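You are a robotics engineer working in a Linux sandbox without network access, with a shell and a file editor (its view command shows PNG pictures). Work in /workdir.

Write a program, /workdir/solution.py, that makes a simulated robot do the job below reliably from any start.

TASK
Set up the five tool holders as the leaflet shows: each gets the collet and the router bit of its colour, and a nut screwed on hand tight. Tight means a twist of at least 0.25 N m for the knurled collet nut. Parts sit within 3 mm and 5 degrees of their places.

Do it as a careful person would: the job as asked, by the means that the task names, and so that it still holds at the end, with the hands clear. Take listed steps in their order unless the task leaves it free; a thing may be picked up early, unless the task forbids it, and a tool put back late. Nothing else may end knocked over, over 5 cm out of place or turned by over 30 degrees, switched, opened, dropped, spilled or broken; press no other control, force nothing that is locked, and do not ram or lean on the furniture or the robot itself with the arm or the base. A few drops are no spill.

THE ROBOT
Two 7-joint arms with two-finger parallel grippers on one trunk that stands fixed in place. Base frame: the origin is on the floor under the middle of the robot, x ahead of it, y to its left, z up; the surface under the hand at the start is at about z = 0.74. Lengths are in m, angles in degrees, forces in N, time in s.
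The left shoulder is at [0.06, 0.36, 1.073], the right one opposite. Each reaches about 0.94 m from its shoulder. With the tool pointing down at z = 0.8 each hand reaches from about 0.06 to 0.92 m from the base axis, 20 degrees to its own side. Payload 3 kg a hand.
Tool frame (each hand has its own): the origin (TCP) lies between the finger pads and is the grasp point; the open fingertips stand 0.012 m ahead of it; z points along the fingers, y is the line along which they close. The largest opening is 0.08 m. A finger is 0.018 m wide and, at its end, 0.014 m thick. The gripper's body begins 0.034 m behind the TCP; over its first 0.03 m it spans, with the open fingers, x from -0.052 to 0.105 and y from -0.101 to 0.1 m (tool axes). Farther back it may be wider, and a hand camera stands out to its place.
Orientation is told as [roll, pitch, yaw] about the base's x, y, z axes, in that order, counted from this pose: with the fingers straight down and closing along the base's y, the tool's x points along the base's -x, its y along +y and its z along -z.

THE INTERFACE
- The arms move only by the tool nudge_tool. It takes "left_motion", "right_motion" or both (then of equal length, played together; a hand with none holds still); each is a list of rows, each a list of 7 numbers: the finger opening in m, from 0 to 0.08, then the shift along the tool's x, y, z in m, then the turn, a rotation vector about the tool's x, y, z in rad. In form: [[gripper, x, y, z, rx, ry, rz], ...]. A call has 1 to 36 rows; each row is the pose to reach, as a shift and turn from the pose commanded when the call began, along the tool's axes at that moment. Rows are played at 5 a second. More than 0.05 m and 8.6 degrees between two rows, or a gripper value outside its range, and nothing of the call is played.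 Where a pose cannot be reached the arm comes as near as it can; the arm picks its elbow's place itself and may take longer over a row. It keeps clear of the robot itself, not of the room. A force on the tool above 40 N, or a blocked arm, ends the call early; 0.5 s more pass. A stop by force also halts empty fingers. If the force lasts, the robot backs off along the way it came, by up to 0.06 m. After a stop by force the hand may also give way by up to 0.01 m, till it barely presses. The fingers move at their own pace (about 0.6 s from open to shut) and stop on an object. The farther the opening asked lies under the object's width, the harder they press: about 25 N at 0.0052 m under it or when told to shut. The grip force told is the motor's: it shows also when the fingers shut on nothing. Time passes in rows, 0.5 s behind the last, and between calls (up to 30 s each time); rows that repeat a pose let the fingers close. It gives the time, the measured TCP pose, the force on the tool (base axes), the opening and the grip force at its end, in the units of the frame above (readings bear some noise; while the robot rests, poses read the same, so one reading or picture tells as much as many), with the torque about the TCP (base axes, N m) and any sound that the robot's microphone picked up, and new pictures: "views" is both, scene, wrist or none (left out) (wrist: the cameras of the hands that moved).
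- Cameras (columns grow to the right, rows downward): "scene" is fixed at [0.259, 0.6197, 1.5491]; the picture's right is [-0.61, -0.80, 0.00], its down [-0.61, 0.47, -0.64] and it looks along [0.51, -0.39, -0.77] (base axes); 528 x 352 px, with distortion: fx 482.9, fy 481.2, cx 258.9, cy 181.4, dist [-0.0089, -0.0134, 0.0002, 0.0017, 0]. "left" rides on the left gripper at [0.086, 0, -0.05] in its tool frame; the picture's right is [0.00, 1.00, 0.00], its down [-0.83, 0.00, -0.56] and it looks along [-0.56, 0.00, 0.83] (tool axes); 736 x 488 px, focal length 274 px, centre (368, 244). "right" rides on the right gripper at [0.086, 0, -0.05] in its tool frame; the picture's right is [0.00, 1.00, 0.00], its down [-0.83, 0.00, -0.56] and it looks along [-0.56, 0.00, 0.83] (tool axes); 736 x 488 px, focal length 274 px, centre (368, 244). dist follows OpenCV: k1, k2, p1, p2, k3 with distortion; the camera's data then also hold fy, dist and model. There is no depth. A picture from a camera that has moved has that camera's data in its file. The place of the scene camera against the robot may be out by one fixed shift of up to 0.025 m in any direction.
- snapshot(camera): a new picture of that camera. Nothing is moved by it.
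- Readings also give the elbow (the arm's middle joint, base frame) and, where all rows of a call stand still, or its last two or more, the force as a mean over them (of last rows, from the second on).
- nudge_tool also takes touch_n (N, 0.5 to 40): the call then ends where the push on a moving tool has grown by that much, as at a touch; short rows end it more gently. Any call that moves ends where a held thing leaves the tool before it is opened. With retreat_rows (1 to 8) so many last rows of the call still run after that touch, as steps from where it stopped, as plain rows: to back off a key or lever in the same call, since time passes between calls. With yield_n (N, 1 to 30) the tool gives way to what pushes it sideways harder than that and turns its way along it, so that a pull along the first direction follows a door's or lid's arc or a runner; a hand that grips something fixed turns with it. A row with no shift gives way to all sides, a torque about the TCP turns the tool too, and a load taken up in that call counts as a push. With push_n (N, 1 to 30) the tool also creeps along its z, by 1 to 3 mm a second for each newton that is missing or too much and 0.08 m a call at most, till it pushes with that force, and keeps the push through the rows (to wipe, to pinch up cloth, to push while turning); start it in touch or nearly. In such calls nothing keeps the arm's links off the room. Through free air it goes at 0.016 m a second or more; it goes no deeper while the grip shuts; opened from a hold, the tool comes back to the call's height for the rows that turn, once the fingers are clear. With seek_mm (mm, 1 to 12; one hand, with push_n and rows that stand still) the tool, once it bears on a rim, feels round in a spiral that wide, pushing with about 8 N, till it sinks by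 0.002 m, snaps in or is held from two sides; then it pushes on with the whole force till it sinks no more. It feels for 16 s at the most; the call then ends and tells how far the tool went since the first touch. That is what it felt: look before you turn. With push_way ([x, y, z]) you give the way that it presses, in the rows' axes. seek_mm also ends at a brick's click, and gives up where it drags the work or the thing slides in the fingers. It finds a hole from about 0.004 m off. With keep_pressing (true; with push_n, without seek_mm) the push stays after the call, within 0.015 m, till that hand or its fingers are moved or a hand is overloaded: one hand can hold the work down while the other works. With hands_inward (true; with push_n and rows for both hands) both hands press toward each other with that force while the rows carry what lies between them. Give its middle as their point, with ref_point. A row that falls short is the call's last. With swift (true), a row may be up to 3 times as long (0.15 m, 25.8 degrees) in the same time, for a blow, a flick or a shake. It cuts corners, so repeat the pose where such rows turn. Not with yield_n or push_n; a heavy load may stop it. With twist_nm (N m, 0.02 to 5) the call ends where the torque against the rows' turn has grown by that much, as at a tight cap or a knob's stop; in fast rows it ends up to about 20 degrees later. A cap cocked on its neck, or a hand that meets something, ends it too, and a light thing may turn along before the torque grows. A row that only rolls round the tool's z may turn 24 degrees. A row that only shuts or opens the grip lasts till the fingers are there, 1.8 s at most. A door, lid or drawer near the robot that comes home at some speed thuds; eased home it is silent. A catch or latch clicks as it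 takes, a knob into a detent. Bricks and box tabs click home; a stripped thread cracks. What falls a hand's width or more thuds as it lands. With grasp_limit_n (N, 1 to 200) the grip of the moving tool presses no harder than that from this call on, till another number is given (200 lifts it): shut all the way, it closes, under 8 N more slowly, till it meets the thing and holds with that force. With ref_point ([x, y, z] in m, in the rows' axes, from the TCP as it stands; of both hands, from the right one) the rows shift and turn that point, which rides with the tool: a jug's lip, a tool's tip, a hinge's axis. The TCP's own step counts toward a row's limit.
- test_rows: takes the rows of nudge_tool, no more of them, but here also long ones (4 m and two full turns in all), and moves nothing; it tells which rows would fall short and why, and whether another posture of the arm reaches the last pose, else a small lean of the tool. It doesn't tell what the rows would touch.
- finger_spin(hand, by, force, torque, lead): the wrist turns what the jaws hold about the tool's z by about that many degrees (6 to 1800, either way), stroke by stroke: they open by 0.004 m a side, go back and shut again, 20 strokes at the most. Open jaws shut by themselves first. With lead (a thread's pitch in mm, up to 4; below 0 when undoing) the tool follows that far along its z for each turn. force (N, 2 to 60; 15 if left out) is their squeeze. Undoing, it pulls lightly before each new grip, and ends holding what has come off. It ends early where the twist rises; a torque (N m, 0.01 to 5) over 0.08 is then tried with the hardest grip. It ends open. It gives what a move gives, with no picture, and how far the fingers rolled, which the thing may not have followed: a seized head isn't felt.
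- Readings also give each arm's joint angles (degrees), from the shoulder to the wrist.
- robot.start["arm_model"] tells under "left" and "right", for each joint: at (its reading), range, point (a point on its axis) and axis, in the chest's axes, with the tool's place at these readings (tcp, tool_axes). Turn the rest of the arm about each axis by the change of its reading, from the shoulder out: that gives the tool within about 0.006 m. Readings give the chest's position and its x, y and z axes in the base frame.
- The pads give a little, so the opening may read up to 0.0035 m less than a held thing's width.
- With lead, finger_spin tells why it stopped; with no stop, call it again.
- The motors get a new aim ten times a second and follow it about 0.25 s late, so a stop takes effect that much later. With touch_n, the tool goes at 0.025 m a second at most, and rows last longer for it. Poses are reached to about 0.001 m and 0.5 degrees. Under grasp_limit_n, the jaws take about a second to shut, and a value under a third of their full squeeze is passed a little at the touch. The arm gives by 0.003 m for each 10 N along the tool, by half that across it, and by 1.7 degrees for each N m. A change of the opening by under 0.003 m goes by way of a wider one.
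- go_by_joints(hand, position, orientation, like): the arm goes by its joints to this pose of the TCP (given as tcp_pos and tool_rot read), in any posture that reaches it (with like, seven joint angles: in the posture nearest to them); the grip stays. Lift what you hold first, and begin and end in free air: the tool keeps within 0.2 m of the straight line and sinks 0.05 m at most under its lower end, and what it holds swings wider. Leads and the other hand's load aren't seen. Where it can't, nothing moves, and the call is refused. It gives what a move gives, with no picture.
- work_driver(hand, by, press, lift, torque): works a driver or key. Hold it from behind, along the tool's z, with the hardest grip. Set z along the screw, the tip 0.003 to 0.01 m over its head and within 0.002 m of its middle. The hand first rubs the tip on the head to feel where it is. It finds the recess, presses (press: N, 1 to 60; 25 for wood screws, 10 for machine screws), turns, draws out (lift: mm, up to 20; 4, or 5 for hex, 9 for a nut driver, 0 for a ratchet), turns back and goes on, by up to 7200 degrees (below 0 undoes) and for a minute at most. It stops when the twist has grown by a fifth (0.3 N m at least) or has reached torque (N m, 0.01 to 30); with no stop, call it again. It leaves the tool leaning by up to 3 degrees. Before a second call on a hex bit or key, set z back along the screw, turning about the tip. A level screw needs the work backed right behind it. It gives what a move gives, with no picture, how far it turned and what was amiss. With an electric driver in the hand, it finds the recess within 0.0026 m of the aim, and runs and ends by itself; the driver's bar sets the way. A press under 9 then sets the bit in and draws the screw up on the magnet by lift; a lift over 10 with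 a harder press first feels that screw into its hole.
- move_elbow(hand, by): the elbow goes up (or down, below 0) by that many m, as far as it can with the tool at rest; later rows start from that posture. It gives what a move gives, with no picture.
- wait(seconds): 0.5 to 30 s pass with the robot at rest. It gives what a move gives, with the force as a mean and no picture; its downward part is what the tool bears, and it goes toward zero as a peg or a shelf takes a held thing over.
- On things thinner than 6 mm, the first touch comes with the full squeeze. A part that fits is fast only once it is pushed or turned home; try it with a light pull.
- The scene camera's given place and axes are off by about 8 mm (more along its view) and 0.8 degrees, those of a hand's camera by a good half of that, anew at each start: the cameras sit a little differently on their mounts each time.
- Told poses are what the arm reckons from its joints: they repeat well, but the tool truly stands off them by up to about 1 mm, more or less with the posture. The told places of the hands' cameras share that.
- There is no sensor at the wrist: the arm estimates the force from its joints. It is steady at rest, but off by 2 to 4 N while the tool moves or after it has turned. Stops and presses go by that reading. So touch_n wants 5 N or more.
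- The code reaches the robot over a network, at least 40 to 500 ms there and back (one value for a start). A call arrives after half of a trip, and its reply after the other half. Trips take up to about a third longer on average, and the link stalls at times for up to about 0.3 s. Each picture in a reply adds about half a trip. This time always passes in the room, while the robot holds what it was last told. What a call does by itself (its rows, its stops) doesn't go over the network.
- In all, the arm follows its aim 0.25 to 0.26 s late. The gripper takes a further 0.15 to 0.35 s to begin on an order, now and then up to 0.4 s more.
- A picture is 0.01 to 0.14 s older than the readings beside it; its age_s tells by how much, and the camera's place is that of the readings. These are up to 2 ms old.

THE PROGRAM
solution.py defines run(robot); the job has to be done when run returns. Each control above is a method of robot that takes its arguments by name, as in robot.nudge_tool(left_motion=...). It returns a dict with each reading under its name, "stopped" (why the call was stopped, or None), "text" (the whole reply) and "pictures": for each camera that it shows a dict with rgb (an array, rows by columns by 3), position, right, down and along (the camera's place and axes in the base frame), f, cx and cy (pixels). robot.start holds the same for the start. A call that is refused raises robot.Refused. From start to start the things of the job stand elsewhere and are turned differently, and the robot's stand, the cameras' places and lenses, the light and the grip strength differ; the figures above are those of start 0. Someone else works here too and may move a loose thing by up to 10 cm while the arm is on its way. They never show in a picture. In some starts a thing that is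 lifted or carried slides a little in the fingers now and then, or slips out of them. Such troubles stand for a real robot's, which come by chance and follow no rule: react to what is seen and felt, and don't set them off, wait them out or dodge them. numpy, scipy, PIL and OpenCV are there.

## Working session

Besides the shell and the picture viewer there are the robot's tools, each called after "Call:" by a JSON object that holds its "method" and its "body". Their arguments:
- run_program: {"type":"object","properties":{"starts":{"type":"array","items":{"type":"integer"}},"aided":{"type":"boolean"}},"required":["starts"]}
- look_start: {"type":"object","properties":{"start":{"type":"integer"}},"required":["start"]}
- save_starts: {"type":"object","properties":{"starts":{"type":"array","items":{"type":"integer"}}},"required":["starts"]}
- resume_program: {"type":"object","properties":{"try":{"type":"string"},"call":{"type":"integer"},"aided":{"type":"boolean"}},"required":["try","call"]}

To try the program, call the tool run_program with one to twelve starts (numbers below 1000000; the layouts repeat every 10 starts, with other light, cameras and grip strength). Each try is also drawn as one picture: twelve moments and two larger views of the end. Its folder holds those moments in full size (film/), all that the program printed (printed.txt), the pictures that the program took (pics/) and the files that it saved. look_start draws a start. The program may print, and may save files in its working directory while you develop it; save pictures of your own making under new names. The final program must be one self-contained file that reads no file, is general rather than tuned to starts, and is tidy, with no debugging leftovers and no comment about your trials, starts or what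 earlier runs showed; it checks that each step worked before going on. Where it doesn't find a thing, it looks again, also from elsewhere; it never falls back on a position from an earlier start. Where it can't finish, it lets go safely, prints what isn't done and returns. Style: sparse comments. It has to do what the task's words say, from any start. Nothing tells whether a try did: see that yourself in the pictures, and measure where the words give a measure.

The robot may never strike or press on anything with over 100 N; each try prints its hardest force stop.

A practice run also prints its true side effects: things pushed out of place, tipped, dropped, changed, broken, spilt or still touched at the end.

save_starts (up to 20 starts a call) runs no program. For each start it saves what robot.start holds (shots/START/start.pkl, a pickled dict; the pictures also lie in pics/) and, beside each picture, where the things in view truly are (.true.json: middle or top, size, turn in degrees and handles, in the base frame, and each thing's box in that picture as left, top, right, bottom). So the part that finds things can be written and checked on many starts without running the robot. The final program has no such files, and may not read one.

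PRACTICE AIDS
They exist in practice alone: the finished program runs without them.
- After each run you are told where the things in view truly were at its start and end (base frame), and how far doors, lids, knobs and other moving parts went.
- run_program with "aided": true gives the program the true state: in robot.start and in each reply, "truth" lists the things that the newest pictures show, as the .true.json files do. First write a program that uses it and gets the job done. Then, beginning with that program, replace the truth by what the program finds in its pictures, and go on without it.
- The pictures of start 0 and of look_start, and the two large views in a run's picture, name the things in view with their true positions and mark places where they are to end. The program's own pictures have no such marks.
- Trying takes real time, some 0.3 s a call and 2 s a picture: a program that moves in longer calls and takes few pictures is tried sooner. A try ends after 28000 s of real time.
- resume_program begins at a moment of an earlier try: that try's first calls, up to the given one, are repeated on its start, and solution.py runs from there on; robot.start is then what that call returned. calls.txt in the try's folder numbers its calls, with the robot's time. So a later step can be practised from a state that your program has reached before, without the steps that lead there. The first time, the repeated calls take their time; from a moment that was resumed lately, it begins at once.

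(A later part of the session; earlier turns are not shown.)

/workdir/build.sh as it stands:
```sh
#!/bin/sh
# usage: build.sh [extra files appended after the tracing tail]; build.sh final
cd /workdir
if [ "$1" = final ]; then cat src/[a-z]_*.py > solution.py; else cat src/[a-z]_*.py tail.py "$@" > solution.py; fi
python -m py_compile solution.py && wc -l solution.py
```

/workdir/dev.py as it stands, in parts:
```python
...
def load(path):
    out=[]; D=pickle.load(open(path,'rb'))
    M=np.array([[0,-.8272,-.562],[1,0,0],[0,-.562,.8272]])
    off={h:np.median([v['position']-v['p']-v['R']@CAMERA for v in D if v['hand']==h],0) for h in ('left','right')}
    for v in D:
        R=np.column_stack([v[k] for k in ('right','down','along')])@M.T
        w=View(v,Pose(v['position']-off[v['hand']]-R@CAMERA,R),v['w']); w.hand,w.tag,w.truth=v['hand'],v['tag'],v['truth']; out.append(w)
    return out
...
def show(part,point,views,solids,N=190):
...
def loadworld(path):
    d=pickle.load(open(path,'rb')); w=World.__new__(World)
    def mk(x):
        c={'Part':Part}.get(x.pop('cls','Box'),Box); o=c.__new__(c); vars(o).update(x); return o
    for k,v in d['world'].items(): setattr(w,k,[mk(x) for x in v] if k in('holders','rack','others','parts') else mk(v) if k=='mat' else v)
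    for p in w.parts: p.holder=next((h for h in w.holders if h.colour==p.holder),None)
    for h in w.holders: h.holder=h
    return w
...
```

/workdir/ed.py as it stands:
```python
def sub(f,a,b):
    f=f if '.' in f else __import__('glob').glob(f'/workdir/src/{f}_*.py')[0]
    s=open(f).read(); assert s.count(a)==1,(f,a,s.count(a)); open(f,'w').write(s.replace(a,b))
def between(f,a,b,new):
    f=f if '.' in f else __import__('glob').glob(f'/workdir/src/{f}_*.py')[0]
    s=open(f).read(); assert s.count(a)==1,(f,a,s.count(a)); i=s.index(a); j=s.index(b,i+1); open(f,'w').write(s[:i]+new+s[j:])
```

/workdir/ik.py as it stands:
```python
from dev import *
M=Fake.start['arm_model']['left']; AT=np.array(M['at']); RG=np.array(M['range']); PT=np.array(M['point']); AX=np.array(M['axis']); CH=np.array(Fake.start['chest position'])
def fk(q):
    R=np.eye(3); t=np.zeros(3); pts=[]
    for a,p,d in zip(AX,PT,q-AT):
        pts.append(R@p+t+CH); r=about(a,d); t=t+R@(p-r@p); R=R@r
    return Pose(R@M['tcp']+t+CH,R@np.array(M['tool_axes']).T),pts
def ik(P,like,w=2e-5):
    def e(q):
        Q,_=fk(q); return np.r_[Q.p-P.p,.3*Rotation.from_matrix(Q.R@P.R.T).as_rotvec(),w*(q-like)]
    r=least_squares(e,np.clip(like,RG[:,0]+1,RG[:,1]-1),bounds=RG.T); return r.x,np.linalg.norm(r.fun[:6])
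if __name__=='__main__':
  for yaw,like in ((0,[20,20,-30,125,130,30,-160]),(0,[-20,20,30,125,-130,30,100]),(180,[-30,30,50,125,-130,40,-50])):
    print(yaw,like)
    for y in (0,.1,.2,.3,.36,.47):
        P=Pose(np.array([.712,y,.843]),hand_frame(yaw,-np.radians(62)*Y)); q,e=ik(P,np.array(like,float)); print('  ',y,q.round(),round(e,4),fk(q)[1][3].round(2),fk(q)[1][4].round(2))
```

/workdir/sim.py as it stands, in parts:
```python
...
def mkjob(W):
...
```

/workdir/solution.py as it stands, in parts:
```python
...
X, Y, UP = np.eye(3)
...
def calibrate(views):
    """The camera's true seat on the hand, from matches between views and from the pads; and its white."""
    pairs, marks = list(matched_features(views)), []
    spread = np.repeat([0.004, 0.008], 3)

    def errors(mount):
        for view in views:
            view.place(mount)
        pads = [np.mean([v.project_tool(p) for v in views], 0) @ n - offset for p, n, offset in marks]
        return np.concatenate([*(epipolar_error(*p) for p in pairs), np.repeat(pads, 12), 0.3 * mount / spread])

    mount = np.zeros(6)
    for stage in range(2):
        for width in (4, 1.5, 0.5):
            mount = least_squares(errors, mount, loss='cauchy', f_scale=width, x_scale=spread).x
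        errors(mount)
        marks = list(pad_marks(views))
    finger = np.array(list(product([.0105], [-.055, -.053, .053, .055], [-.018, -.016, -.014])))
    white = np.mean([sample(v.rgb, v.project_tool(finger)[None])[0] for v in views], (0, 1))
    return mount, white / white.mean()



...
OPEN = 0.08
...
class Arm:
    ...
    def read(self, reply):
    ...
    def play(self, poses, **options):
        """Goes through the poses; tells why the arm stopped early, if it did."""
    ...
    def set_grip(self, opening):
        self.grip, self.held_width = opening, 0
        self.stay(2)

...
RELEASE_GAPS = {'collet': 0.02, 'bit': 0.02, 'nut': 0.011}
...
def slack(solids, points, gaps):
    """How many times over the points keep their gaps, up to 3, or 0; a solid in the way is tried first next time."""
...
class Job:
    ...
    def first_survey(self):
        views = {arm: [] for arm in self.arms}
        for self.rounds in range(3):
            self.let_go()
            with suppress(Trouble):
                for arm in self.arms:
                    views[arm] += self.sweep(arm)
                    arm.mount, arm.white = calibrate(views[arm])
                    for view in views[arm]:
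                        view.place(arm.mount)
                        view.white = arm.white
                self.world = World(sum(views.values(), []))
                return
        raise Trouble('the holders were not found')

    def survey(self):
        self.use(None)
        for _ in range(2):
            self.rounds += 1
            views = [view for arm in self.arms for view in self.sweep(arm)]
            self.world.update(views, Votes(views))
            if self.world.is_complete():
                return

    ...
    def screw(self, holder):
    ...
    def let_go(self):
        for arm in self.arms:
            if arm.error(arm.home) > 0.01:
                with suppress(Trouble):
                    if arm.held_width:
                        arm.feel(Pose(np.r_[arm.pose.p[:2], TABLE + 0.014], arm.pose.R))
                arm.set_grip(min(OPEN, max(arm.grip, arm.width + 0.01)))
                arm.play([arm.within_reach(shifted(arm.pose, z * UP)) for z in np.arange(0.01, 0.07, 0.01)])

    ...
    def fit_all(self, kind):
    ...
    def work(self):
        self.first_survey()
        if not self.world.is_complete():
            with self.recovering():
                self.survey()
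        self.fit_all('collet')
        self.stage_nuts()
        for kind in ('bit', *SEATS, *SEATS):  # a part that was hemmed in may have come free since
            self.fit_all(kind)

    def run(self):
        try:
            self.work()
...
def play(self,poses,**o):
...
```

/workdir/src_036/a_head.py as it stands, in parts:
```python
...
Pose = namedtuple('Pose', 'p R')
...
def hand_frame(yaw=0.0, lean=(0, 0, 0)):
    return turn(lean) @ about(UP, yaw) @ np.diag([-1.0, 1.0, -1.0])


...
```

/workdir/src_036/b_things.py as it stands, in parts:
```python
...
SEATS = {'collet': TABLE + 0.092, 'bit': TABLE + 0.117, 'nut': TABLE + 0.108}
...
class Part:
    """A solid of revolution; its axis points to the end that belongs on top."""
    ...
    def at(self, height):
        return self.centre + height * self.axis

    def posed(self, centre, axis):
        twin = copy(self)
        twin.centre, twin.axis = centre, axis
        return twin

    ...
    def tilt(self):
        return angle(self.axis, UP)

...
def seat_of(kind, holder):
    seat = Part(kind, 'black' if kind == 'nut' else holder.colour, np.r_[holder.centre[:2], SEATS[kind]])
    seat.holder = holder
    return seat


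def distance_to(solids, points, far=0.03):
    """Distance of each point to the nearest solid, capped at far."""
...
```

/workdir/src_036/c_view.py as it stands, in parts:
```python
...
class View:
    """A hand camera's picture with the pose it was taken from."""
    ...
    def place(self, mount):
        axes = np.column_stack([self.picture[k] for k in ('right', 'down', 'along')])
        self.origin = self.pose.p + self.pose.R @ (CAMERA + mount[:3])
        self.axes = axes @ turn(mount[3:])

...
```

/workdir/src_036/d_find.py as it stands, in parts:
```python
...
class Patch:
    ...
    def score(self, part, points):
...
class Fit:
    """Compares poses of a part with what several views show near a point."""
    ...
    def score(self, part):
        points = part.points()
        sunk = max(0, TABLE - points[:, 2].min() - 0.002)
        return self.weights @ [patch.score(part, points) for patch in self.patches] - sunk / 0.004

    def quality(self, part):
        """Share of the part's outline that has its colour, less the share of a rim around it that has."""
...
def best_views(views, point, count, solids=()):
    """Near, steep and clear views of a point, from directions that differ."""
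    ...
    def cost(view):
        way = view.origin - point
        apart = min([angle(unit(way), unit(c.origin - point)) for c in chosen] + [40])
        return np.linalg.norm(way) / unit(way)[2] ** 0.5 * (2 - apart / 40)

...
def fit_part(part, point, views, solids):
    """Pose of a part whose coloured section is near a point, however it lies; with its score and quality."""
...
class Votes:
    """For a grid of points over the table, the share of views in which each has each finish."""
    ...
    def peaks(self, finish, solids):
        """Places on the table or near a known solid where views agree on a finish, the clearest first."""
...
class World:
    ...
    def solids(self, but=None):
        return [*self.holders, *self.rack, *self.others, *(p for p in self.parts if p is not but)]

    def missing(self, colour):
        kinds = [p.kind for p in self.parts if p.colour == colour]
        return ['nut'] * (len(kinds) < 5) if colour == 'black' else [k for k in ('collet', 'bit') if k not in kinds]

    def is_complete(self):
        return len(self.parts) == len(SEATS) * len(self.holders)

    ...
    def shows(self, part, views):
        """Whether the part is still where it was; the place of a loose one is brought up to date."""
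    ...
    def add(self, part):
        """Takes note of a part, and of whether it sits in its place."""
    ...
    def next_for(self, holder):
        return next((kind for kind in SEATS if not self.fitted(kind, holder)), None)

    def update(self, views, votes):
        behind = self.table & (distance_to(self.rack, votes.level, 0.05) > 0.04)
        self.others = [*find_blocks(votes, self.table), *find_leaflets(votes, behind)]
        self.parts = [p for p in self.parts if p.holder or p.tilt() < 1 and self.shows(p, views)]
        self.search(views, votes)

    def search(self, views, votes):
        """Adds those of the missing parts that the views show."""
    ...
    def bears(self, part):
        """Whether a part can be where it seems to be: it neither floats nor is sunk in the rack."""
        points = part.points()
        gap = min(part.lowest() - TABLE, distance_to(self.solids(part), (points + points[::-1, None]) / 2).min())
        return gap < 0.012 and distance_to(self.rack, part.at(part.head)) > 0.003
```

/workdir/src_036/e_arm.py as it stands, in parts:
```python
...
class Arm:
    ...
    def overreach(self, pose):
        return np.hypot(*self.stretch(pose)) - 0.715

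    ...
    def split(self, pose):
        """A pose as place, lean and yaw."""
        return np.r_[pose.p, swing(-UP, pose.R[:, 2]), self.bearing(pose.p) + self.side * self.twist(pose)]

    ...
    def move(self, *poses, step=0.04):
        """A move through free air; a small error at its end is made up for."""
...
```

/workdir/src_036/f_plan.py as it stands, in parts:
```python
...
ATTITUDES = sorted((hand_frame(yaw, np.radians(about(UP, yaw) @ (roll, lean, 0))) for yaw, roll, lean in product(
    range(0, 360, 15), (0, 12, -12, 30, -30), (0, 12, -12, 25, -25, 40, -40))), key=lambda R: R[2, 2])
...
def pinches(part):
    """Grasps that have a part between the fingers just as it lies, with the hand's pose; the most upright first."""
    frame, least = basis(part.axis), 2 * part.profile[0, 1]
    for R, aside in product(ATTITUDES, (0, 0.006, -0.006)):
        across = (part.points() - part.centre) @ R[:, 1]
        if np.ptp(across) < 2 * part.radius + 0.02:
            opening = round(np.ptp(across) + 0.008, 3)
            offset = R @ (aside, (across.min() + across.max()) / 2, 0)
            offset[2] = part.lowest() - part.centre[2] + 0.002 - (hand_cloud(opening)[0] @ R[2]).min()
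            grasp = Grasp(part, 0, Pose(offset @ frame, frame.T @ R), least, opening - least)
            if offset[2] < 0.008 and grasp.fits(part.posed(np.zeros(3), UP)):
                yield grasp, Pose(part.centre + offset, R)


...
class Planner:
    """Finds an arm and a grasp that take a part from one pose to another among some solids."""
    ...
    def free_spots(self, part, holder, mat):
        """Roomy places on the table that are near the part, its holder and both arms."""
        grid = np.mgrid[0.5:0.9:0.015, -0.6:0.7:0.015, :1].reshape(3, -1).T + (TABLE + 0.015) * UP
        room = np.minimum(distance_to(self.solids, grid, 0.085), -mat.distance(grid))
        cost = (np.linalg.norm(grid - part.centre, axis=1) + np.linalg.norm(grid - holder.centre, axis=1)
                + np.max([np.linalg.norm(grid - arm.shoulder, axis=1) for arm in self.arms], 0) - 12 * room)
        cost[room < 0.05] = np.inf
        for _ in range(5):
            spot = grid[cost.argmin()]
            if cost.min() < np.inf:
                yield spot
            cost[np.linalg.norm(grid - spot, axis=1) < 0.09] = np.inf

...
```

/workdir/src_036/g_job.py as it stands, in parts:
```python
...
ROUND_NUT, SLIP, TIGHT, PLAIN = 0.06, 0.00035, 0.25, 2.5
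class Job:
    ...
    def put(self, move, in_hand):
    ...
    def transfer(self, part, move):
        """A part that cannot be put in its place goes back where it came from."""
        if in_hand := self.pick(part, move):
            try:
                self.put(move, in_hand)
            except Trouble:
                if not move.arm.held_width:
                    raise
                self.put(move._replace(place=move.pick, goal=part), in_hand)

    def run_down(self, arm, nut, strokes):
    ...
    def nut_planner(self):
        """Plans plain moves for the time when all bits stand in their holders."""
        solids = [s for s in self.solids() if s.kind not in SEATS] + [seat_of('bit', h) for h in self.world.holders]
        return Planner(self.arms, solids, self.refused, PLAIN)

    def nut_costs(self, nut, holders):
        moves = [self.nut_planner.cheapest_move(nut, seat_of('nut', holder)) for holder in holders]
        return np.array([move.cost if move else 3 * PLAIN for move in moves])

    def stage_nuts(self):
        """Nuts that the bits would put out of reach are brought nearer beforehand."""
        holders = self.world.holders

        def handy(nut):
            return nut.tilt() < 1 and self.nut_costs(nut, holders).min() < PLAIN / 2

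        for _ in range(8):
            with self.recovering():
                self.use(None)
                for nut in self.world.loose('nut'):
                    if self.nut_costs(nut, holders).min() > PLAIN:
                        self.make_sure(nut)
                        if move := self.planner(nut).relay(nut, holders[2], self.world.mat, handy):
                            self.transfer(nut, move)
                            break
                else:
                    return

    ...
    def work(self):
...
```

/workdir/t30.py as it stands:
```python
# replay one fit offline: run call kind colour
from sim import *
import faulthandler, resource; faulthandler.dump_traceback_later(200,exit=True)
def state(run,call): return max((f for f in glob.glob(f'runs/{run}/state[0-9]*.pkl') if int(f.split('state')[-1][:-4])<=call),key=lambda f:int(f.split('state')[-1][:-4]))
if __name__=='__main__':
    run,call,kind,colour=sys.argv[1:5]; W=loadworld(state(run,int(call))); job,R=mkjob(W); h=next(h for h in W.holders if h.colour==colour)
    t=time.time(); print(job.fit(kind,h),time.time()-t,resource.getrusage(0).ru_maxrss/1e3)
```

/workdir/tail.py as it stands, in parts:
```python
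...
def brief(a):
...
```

```bash
cd /workdir && grep -n "0\.845. *-0\.04\|0.845 -0.045" runs/036_start36/log.txt | grep -v "^[0-9]*:    \." | head -2 | cut -c1-260; grep -n "0\.845. *-0\.01\|0.845 -0.015" runs/036_start38/log.txt | grep -v "^[0-9]*:    \." | head -2 | cut -c1-260; grep -n -A3 "0.845 -0.015" runs/036_start38/log.txt | head -0; echo; grep -n "yellow collet \[0.8[34]" runs/036_start33/log.txt | head -8 | cut -c1-200; grep -n "shove\|> dislodge" runs/036_start3[0-7]/log.txt | grep "< shove" | cut -c1-200; grep -n "INJECTED" runs/036_start33/log.txt runs/036_start34/log.txt runs/036_start38/log.txt | grep "0.916\|0.908\|0.909"
```

```text
656:< move Move(3.0 right g[0.    0.    0.015][ 0. 20.  0.] o0.07 pick[ 0.5935 -0.101   0.768 ][-0. 20.  5.] place[ 0.845 -0.045  0.77 ][  0.  20. 170.] <black nut [ 0.845 -0.045  0.753] t0 h0>) 9s
657:< relay Move(3.0 right g[0.    0.    0.015][ 0. 20.  0.] o0.07 pick[ 0.5935 -0.101   0.768 ][-0. 20.  5.] place[ 0.845 -0.045  0.77 ][  0.  20. 170.] <black nut [ 0.845 -0.045  0.753] t0 h0>) 29s
658:< move Move(3.4 right g[0.003 0.    0.015][ 0. 20.  0.] o0.07 pick[ 0.6497 -0.1973  0.768 ][  0.  20. 155.] place[ 0.8422 -0.016   0.77  ][   0.   20. -160.] <black nut [ 0.845 -0.015  0.753] t0 h0>) 9s
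659:< relay Move(3.4 right g[0.003 0.    0.015][ 0. 20.  0.] o0.07 pick[ 0.6497 -0.1973  0.768 ][  0.  20. 155.] place[ 0.8422 -0.016   0.77  ][   0.   20. -160.] <black nut [ 0.845 -0.015  0.753] t0 h0>) 24s

453:  found <yellow collet [0.8465 0.2553 0.7544] t82 h-53> missing []
455:> examine <yellow collet [0.8465 0.2553 0.7544] t82 h-53> [call 368 clock 872.4 real 981]
471:> dislodge <yellow collet [0.8467 0.2555 0.7544] t82 h-52> <yellow holder [0.7695 0.2408 0.811 ] t0 h0> [call 380 clock 917.8 real 1028]
501:> examine <yellow collet [0.8467 0.2555 0.7544] t82 h-52> [call 397 clock 968.3 real 1063]
517:> dislodge <yellow collet [0.8466 0.2555 0.7544] t82 h-52> <yellow holder [0.7695 0.2408 0.811 ] t0 h0> [call 409 clock 1001.9 real 1106]
548:> examine <yellow collet [0.8466 0.2555 0.7544] t82 h-52> [call 427 clock 1055.8 real 1152]
563:> dislodge <yellow collet [0.8465 0.2554 0.7544] t82 h-52> <yellow holder [0.7695 0.2408 0.811 ] t0 h0> [call 438 clock 1088.1 real 1179]
2375:  found <black nut [0.7028 0.1652 0.753 ] t0 h0> <red bit [0.9383 0.1813 0.7456] t88 h124> <yellow collet [0.83   0.2428 0.7544] t82 h-65> missing [('black', ['nut'])]
runs/036_start31/log.txt:796:< shove [right, [ 0.8582 -0.0263  0.7592][ -13.   25. -168.], [ 0.8521 -0.0115  0.7592][ -13.   25. -168.]] 56s
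runs/036_start33/log.txt:565:< shove [left, [0.8557 0.2928 0.7566][  12.    0. -165.], [0.8606 0.2776 0.7566][  12.    0. -165.]] 12s
runs/036_start37/log.txt:400:< shove [left, [0.852  0.0042 0.7592][  13.   25. -177.], [0.8791 0.2185 0.7592][  13.   25. -177.]] 89s
runs/036_start37/log.txt:488:< shove [left, [0.8891 0.1011 0.7592][  13.   25. -177.], [0.8542 0.0291 0.7592][  13.   25. -177.]] 189s
runs/036_start37/log.txt:572:< shove [left, [0.8936 0.0795 0.7594][ 14.  40. 155.], [0.8906 0.0721 0.7594][ 14.  40. 155.]] 137s
runs/036_start37/log.txt:1059:< shove [left, [0.6667 0.0096 0.7582][-12. -12.  16.], [0.6127 0.0246 0.7582][-12. -12.  16.]] 2s
runs/036_start33/log.txt:1919:    1527 [ 0.7693 -0.0045  0.9163] INJECTED left the tool
runs/036_start34/log.txt:968:    751 [0.7202 0.3114 0.9087] INJECTED left the tool
runs/036_start38/log.txt:1905:    1524 [0.7211 0.1721 0.9092] INJECTED left the tool
```

```bash
cd /workdir && ls runs/036_start34/pics | sed -n '1,6p;300,304p'; ls runs/036_start34/pics | wc -l; cat > t43.py <<'EOF'
from t30 import *
faulthandler.cancel_dump_traceback_later()
def survey(run,call,n=20):
    d=pickle.load(open(f'runs/{run}/state.pkl','rb')); V=[]
    pics=sorted((f for f in glob.glob(f'runs/{run}/pics/*.png') if not f.split('/')[-1].startswith('000_')),key=lambda f:int(f.split('/')[-1].split('_')[0]))
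    assert len(pics)==len(d['views']),(len(pics),len(d['views']))
    for v,f in [(v,f) for v,f in zip(d['views'],pics) if v['call']>call][:n]:
        v['rgb']=cv2.imread(f)[...,::-1].copy()
        w=View(v,Pose(v['p'],v['R']),v['w']); w.hand,w.truth=v['hand'],v['truth']; w.place(d['cal'][w.hand][0]); w.white=d['cal'][w.hand][1]; V.append(w)
    return V,loadworld(state(run,call))
if __name__=='__main__':
  ims=[]
  for run,call,col in (('036_start33',1527,'orange'),('036_start34',751,'blue'),('036_start38',1524,'red')):
    V,W=survey(run,call); vt=Votes(V); W.parts=[p for p in W.parts if p.holder or W.shows(p,V)]; print(run)
    for q in vt.peaks('black',W.solids()):
      if distance_to([W.mat],q)<.02:
        ch=best_views(V,q,4,W.solids())
        if len(ch)>1: b,sc,ql=fit_part(Part('nut','black',q),q,ch,W.solids()); print(q,brief(b),round(sc,1),round(ql,2),W.bears(b))
    for h in W.holders:
      if k:=W.next_for(h):
        s=seat_of(k,h); ch=best_views(V,s.at(s.head),4,W.rack); f=Fit(s,s.at(s.head),ch,W.solids()); print('  ',h,k,W.shows(s,V),round(f.quality(s),2),round(f.score(s),1))
        if h.colour==col: ims.append(np.hstack(show(s,s.centre,ch,W.solids(),170)))
  cv2.imwrite('v/a.png',np.vstack(ims))
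EOF
OPENBLAS_NUM_THREADS=1 python t43.py
```

```text
000_left.json
000_left.png
000_right.json
000_right.png
000_scene.json
000_scene.png
1460_left.png
1462_left.json
1462_left.png
1464_left.json
1464_left.png
898
036_start33
[0.784 0.596 0.78 ] <black nut [0.786 0.601 0.756] t0 h0> 0.1 -0.0 True
[0.62 0.02 0.78] <black nut [0.621 0.02  0.757] t0 h0> 0.1 0.0 True
[0.628 0.372 0.78 ] <black nut [0.623 0.376 0.763] t91 h-34> -0.5 0.0 True
[0.664 0.28  0.78 ] <black nut [0.666 0.285 0.756] t0 h0> -0.0 -0.01 True
   orange holder nut True 0.69 6.2
   green holder nut False -0.04 -3.9
   blue holder nut False 0.0 -3.1
   yellow holder collet False 0.0 -6.3
   red holder bit False 0.0 -2.7
036_start34
[0.772 0.208 0.764] <black nut [0.736 0.236 0.786] t95 h-6> 0.1 0.08 False
[0.572 0.516 0.78 ] <black nut [0.568 0.522 0.766] t52 h142> -0.6 -0.03 True
[0.744 0.28  0.812] <black nut [0.728 0.306 0.809] t92 h114> 1.3 0.2 True
[0.708 0.712 0.776] <black nut [0.71  0.733 0.754] t0 h0> 1.1 0.49 True
[0.772 0.336 0.76 ] <black nut [0.736 0.345 0.796] t86 h180> 0.3 -0.02 True
   blue holder nut True 0.52 2.9
   yellow holder nut False -0.05 -3.8
   red holder nut False 0.02 -4.9
036_start38
[0.58  0.552 0.78 ] <black nut [0.582 0.543 0.809] t78 h-93> 6.8 0.07 False
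[0.876 0.564 0.752] <black nut [0.876 0.573 0.753] t0 h0> 4.7 0.3 True
[0.956 0.556 0.772] <black nut [0.955 0.561 0.765] t90 h90> 3.7 0.25 True
[1.012 0.28  0.824] <black nut [1.006 0.279 0.826] t113 h52> 6.3 0.53 True
[ 0.836 -0.016  0.78 ] <black nut [ 0.844 -0.013  0.763] t117 h-173> -0.3 -0.06 True
[0.752 0.228 0.76 ] <black nut [0.735 0.219 0.763] t118 h-99> 3.3 0.44 False
[ 0.772 -0.088  0.764] <black nut [ 0.748 -0.064  0.774] t77 h-179> -0.3 -0.4 False
[ 0.776 -0.008  0.768] <black nut [0.74  0.028 0.781] t74 h-178> 0.0 0.19 False
[ 0.748 -0.044  0.808] <black nut [ 0.729 -0.068  0.792] t54 h-93> 1.4 0.55 True
[0.776 0.024 0.768] <black nut [0.748 0.034 0.784] t90 h-179> -0.2 0.01 False
[0.716 0.168 0.86 ] <black nut [0.721 0.174 0.849] t0 h0> 8.6 0.69 True
[0.776 0.048 0.756] <black nut [0.742 0.068 0.765] t90 h180> 0.5 -0.14 False
   yellow holder nut False 0.01 -3.1
   red holder nut True 0.64 6.6
```

```bash
cd /workdir && cat > e11.py <<'EOF'
from ed import *
sub('f',"        cost[room < 0.05] = np.inf\n","""        stretched = np.min([arm.overreach(Pose(grid, hand_frame())) for arm in self.arms], 0) > -0.04
        cost[(room < 0.05) | stretched] = np.inf
""")
sub('f',"product(ATTITUDES, (0, 0.006, -0.006)):","product(ATTITUDES, (0, 0.005, -0.005, 0.01, -0.01)):")
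between('g','        """Plans plain moves for the time','        return Planner(self.arms, solids, self.refused, PLAIN)','''        """Plans plain moves for the time when all other holders are set up."""
        solids = [s for s in self.solids() if s.kind not in SEATS]
        solids += [seat_of(kind, holder) for kind in ('bit', 'nut') for holder in self.world.holders]
''')
sub('g','''                    if self.nut_costs(nut, holders).min() > PLAIN:
''','''                    if awkward(nut):
''')
sub('g','''        def handy(nut):''','''        def awkward(nut):
            farther = nut.posed(nut.centre + 0.02 * np.sign(nut.centre - holders[2].centre) * X, nut.axis)
            return any(self.nut_costs(case, holders).min() > PLAIN for case in (nut, farther))

        def handy(nut):''')
sub('g','''                if not move.arm.held_width:
                    raise
                self.put(move._replace(place=move.pick, goal=part), in_hand)
''','''                if move.arm.held_width:
                    self.refused.append((move.arm, move.place, 0.15))
                    self.put(move._replace(place=move.pick, goal=part), in_hand)
                raise
''')
sub('d','''        self.search(views, votes)

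''','''        for seat in [seat_of(kind, holder) for holder in self.holders if (kind := self.next_for(holder))]:
            if seat.kind in self.missing(seat.colour) and self.shows(seat, views):  # it slipped right over its place
                point = seat.at(seat.head)
                self.add(fit_part(seat, point, best_views(views, point, 4, self.rack), self.solids())[0])
        self.search(views, votes)

''')
sub('d',"it neither floats nor is sunk in the rack.","it neither floats nor is sunk in something.")
sub('d',"distance_to(self.rack, part.at(part.head)) > 0.003","distance_to(self.rack + self.holders + self.others, part.at(part.head)) > 0.003")
EOF
python e11.py; cat > t44.py <<'EOF'
from t43 import *
for run,call in (('036_start33',1527),('036_start34',751),('036_start38',1524),('036_start31',0)):
    V,W=survey(run,call) if call else survey(run,int(min(glob.glob(f'runs/{run}/state[0-9]*'),key=lambda f:int(f.split('state')[-1][:-4])).split('state')[-1][:-4]))
    if not call:
        import t43; t43.state=lambda r,c,s=state:s(r,60); V,W=survey(run,0); W.parts=[]
    old=list(W.parts); W.update(V,Votes(V)); print(run,[brief(p) for p in W.parts if p not in old and (call or p.tilt()>1)],W.is_complete(),flush=True)
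EOF
cat > t45.py <<'EOF'
from sim import *
for r in sys.argv[1:]:
    f=min(glob.glob(f'runs/036_start{r}/state[0-9]*.pkl'),key=lambda f:int(f.split('state')[-1][:-4])); W=loadworld(f)
    job,R=mkjob(W); job.verbose=False; job.first_survey=lambda:None; T=job.transfer; t=time.time()
    def tr(p,m):
        if m.cost>1.6 or not m.goal.holder: print('  ',brief(p),brief(m))
        T(p,m)
    job.transfer=tr; job.work(); print(r,'left',[brief(p) for p in W.parts if not p.holder],'rows',sum(map(len,R.carries)),round(time.time()-t),flush=True)
EOF
export OPENBLAS_NUM_THREADS=1; (python t44.py; python t45.py 30 31 32 33) > o0.txt 2>&1 & python t45.py 34 35 36 37 38 39 > o1.txt 2>&1; wait; cat o0.txt o1.txt
```

```text
036_start33 ['<black nut [ 0.769 -0.005  0.848] t0 h0>', '<red bit [0.938 0.181 0.746] t88 h124>', '<yellow collet [0.829 0.242 0.754] t82 h-64>'] True
036_start34 ['<black nut [0.722 0.312 0.844] t14 h20>'] True
036_start38 ['<black nut [0.721 0.173 0.848] t0 h0>'] True
036_start31 ['<orange collet [0.72  0.363 0.762] t40 h97>'] True
   <black nut [0.846 0.055 0.753] t0 h0> 1.9 l g[ 0. 15.] b20 o0.07 (t20 y-195) (t20 y-20) <black nut [0.605 0.03  0.753] t0 h0>
30 left [] rows 939 42
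   <black nut [0.866 0.159 0.753] t0 h0> 1.3 l g[ 0. 15.] b-25 o0.07 (t25 y-45) (t25 y25) <black nut [0.605 0.075 0.753] t0 h0>
   <black nut [ 0.867 -0.042  0.753] t0 h0> 2.4 r g[ 0. 15.] b-30 o0.07 (t30 y45) (t30 y20) <black nut [0.605 0.18  0.753] t0 h0>
31 left [] rows 919 35
32 left [] rows 847 16
   <black nut [0.886 0.29  0.753] t0 h0> 1.4 l g[ 0. 15.] b20 o0.07 (t20 y-170) (t20 y-20) <black nut [0.65  0.15  0.753] t0 h0>
   <black nut [0.874 0.141 0.753] t0 h0> 2.2 l g[ 0. 15.] b15 o0.07 (t15 y-190) (t15 y-10) <black nut [0.65  0.255 0.753] t0 h0>
   <yellow bit [ 0.752 -0.178  0.793] t0 h0> 2.5 l g[ 0. 36.] b-30 o0.034 (t30 y-40) (t30 y-10) 
33 left [] rows 938 35
34 left [] rows 844 18
   <blue collet [0.893 0.166 0.76 ] t0 h0> 2.3 l g[ 0. 16.] b-30 o0.051 (t30 y-45) (t30 y-50) 
   <yellow collet [0.789 0.201 0.76 ] t0 h0> 2.5 l g[ 0. 16.] b-10 o0.051 (t10 y-185) (t10 y-5) 
   <black nut [0.89  0.334 0.753] t0 h0> 1.0 l g[ 0. 15.] b-20 o0.07 (t20 y-0) (t20 y45) <black nut [0.605 0.225 0.753] t0 h0>
   <black nut [0.824 0.083 0.753] t0 h0> 1.1 l g[ 0. 15.] b15 o0.07 (t15 y-175) (t15 y-35) <black nut [0.605 0.03  0.753] t0 h0>
35 left [] rows 1005 39
   <orange collet [0.862 0.052 0.76 ] t0 h0> 2.3 l g[ 0. 16.] b-30 o0.051 (t30 y-50) (t30 y-40) 
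   <black nut [ 0.855 -0.035  0.753] t0 h0> 2.7 r g[ 0. 15.] b-25 o0.07 (t25 y50) (t25 y-10) <black nut [0.605 0.015 0.753] t0 h0>
36 left [] rows 854 35
   <blue collet [0.917 0.176 0.76 ] t0 h0> 3.7 l g[ 0. 16.] b30 o0.051 (t30 y-195) (t30 y-145) 
   <red collet [ 0.798 -0.078  0.76 ] t0 h0> 2.6 r g[ 0. 16.] b-0 o0.051 (t0 y185) (t0 y35) 
   <black nut [ 0.861 -0.269  0.753] t0 h0> 1.9 r g[ 0. 15.] b-10 o0.07 (t10 y50) (t10 y35) 
   <black nut [ 0.827 -0.151  0.753] t0 h0> 2.1 r g[ 0. 15.] b10 o0.07 (t10 y150) (t10 y30) 
37 left [] rows 802 53
   <red collet [0.915 0.217 0.76 ] t0 h0> 2.3 l g[ 0. 16.] b-25 o0.051 (t25 y-10) (t25 y-15) 
   <black nut [0.87  0.129 0.753] t0 h0> 1.6 l g[ 0. 15.] b-20 o0.07 (t20 y-40) (t20 y-0) <black nut [0.605 0.    0.753] t0 h0>
   <black nut [0.858 0.014 0.753] t0 h0> 3.7 l g[ 3. 15.] b25 o0.07 (t25 y-200) (t25 y-10) <black nut [0.605 0.105 0.753] t0 h0>
   <black nut [ 0.817 -0.133  0.753] t0 h0> 0.9 r g[ 0. 15.] b10 o0.07 (t10 y155) (t10 y25) <black nut [ 0.605 -0.105  0.753] t0 h0>
38 left [] rows 979 42
   <black nut [0.868 0.033 0.753] t0 h0> 4.3 l g[ 6. 15.] b25 o0.07 (t25 y-195) (t25 y10) <black nut [0.605 0.27  0.753] t0 h0>
   <black nut [0.846 0.139 0.753] t0 h0> 1.2 l g[ 0. 15.] b15 o0.07 (t15 y-185) (t15 y-0) <black nut [0.605 0.375 0.753] t0 h0>
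39 left [] rows 977 33
```

```bash
cd /workdir && ./build.sh final && awk 'length>120{print FILENAME":"FNR": "$0}' src/*.py; python -m pyflakes solution.py 2>&1 | head; python - <<'EOF'
import ast,re,collections
s=open('/workdir/solution.py').read(); t=ast.parse(s)
words=collections.Counter(re.findall(r'\w+',s))
names=set()
for n in ast.walk(t):
    if isinstance(n,(ast.FunctionDef,ast.ClassDef)): names.add(n.name)
    if isinstance(n,ast.Name) and isinstance(n.ctx,ast.Store): names.add(n.id)
    if isinstance(n,ast.Attribute) and isinstance(n.ctx,ast.Store): names.add(n.attr)
    if isinstance(n,ast.alias): names.add(n.asname or n.name)
print([n for n in names if words[n]<2])
EOF
grep -n "#" solution.py | cut -c1-150; sed -n '/^class Planner/,/^# The job/p' solution.py | sed -n '62,140p'
```

```text
1554 solution.py
src/f_plan.py:55:     return next((gap for gap in np.linspace(0.001, RELEASE_GAPS[kind], 6) if slack(stack, points + gap * UP, gaps)), None)
python3.13: No module named pyflakes
['__str__', 'stage']
26:# Geometry
108:# The parts, as stacks of convex sections: (finish, [(height, radius), ...]) in mm
209:# Pictures
229:    vivid = sat * np.maximum(1, value / (1 if finish == 'green' else 1.5))  # glare pales a colour but leaves its chroma
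371:# Fitting a part's pose
531:# Finding things
728:            if seat.kind in self.missing(seat.colour) and self.shows(seat, views):  # it slipped right over its place
757:# The arms
954:# Choosing how to move a part
1182:# The job
1184:# x, y towards the arm's own side, yaw, outward lean
1216:            if y > 0.3:  # furniture may stand beyond the table's end
1303:        if in_hand.kind == 'bit':  # it may slide far down in the fingers
1536:        for kind in ('bit', *SEATS, *SEATS):  # a part that was hemmed in may have come free since
                return move
            self.refused += short

    def free_spots(self, part, holder, mat):
        """Roomy places on the table that are near the part, its holder and both arms."""
        grid = np.mgrid[0.5:0.9:0.015, -0.6:0.7:0.015, :1].reshape(3, -1).T + (TABLE + 0.015) * UP
        room = np.minimum(distance_to(self.solids, grid, 0.085), -mat.distance(grid))
        cost = (np.linalg.norm(grid - part.centre, axis=1) + np.linalg.norm(grid - holder.centre, axis=1)
                + np.max([np.linalg.norm(grid - arm.shoulder, axis=1) for arm in self.arms], 0) - 12 * room)
        stretched = np.min([arm.overreach(Pose(grid, hand_frame())) for arm in self.arms], 0) > -0.04
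        cost[(room < 0.05) | stretched] = np.inf
        for _ in range(5):
            spot = grid[cost.argmin()]
            if cost.min() < np.inf:
                yield spot
            cost[np.linalg.norm(grid - spot, axis=1) < 0.09] = np.inf

    def relay(self, part, holder, mat, suits):
        """A move to the first resting pose on the table that suits, or None."""
        tilts = {'collet': (0, 82, 108, 180), 'bit': (88,), 'nut': (0, 90, 100, 180)}[part.kind]
        for tilt, spot in product(tilts, list(self.free_spots(part, holder, mat))):
            for heading in (180, 150, 210, 0) if tilt % 180 else (0,):
                rest = part.posed(spot, about(UP, heading) @ X).resting(tilt)
                rest.centre[:2] = spot[:2]
                differs = np.linalg.norm(rest.centre - part.centre) > 0.04 or angle(rest.axis, part.axis) > 45
                if differs and self.cheapest_move(part, rest) and suits(rest) and (move := self.move(part, rest)):
                    return move

    def around(self, part):
        return [s for s in self.solids if np.linalg.norm(s.centre - part.centre) < s.size + 0.4]

    def arms_for(self, pose, opening, solids):
        """The arms that can hold their hand in that pose."""
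        points, gaps = hand_cloud(opening)
        points = pose.p + points @ pose.R.T
        arms = self.arms if (points[:, 2] - gaps).min() > TABLE and slack(solids, points, gaps) else []
        return [arm for arm in arms if arm.effort(pose) < np.inf and not self.is_refused(arm, pose)
                and slack(solids, arm.wrist(pose), WRIST_GAP)]

    def fish_out(self, part, holder, mat):
        """A move that takes a part to a free spot just as it lies, or None."""
        solids, spots = self.around(part), list(self.free_spots(part, holder, mat))
        for grasp, pose in pinches(part):
            for arm, spot in product(self.arms_for(pose, grasp.opening, solids), spots):
                by = np.r_[(spot - part.centre)[:2], TABLE - part.lowest()]
                if np.linalg.norm(by) > 0.04 and arm in self.arms_for(shifted(pose, by), grasp.opening, self.solids):
                    return Move(0, arm, grasp, pose, shifted(pose, by), part.posed(part.centre + by, part.axis))

    def openness(self, part, steps, mat):
        """How well a part would lie for grasping after each of the steps across the table."""
        places, solids = part.centre + steps, self.around(part)
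        room = distance_to(solids, places[:, None] + np.vstack([0.04 * CIRCLE, 0.09 * CIRCLE]), 0.04).mean(1)
        far = np.min([np.linalg.norm(places - arm.shoulder, axis=1) for arm in self.arms], 0)
        blocked = np.cumsum(distance_to(solids, part.cloud() + steps[:, None]).min(1) < -0.003)
        return room - mat.distance(places).clip(-0.08) - 2 * (far - 0.83).clip(0) ** 2 - blocked

    def shove(self, part, mat):
        """The stroke by which the fingertips best push a part into the open, or None."""
        solids, lengths = self.around(part), np.arange(0, 0.25, 0.008)
        best, most = None, 0
        for heading in (0, 180, 90, 270, 35, 145, 215, 325, 70, 110, 250, 290):
            way = about(UP, heading) @ basis(part.axis)[:, 1]
            steps = lengths[:, None] * way
            gains = self.openness(part, steps, mat) - 0.02 * lengths
            gains -= gains[0]
            for R in takewhile(lambda _: gains.max() > most, ATTITUDES):
                starts = ((arm, pose) for pose in behind(part, way, R) for arm in self.arms_for(pose, 0, solids))
                for arm, start in islice(starts, 2):
                    for step, gain in zip(steps, gains[:gains.argmax() + 1]):
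                        if arm not in self.arms_for(shifted(start, step), 0, solids):
                            break
                        if gain > most:
                            best, most = Stroke(arm, start, shifted(start, step)), 1.2 * gain
        return best


# The job
```

```bash
cd /workdir && cat > e12.py <<'EOF'
from ed import *
sub('f',"    return next((gap for gap in np.linspace(0.001, RELEASE_GAPS[kind], 6) if slack(stack, points + gap * UP, gaps)), None)","""    heights = np.linspace(0.001, RELEASE_GAPS[kind], 6)
    return next((height for height in heights if slack(stack, points + height * UP, gaps)), None)""")
sub('c',"for stage in range(2):","for _ in range(2):")
sub('g','''                arm.set_grip(min(OPEN, max(arm.grip, arm.width + 0.01)))
                arm.play(''','''                with suppress(Trouble):
                    arm.set_grip(min(OPEN, max(arm.grip, arm.width + 0.01)))
                    arm.play(''')
sub('g','''            self.fit_all(kind)
''','''            self.fit_all(kind)
        for holder in self.world.holders:
            self.screw(holder)
''')
sub('d',"  # it slipped right over its place","  # a part may slip into its place")
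EOF
python e12.py; ./build.sh final; rm -rf src_037; cp -r src src_037; cp solution.py final_037.py
```

```text
1558 solution.py
```

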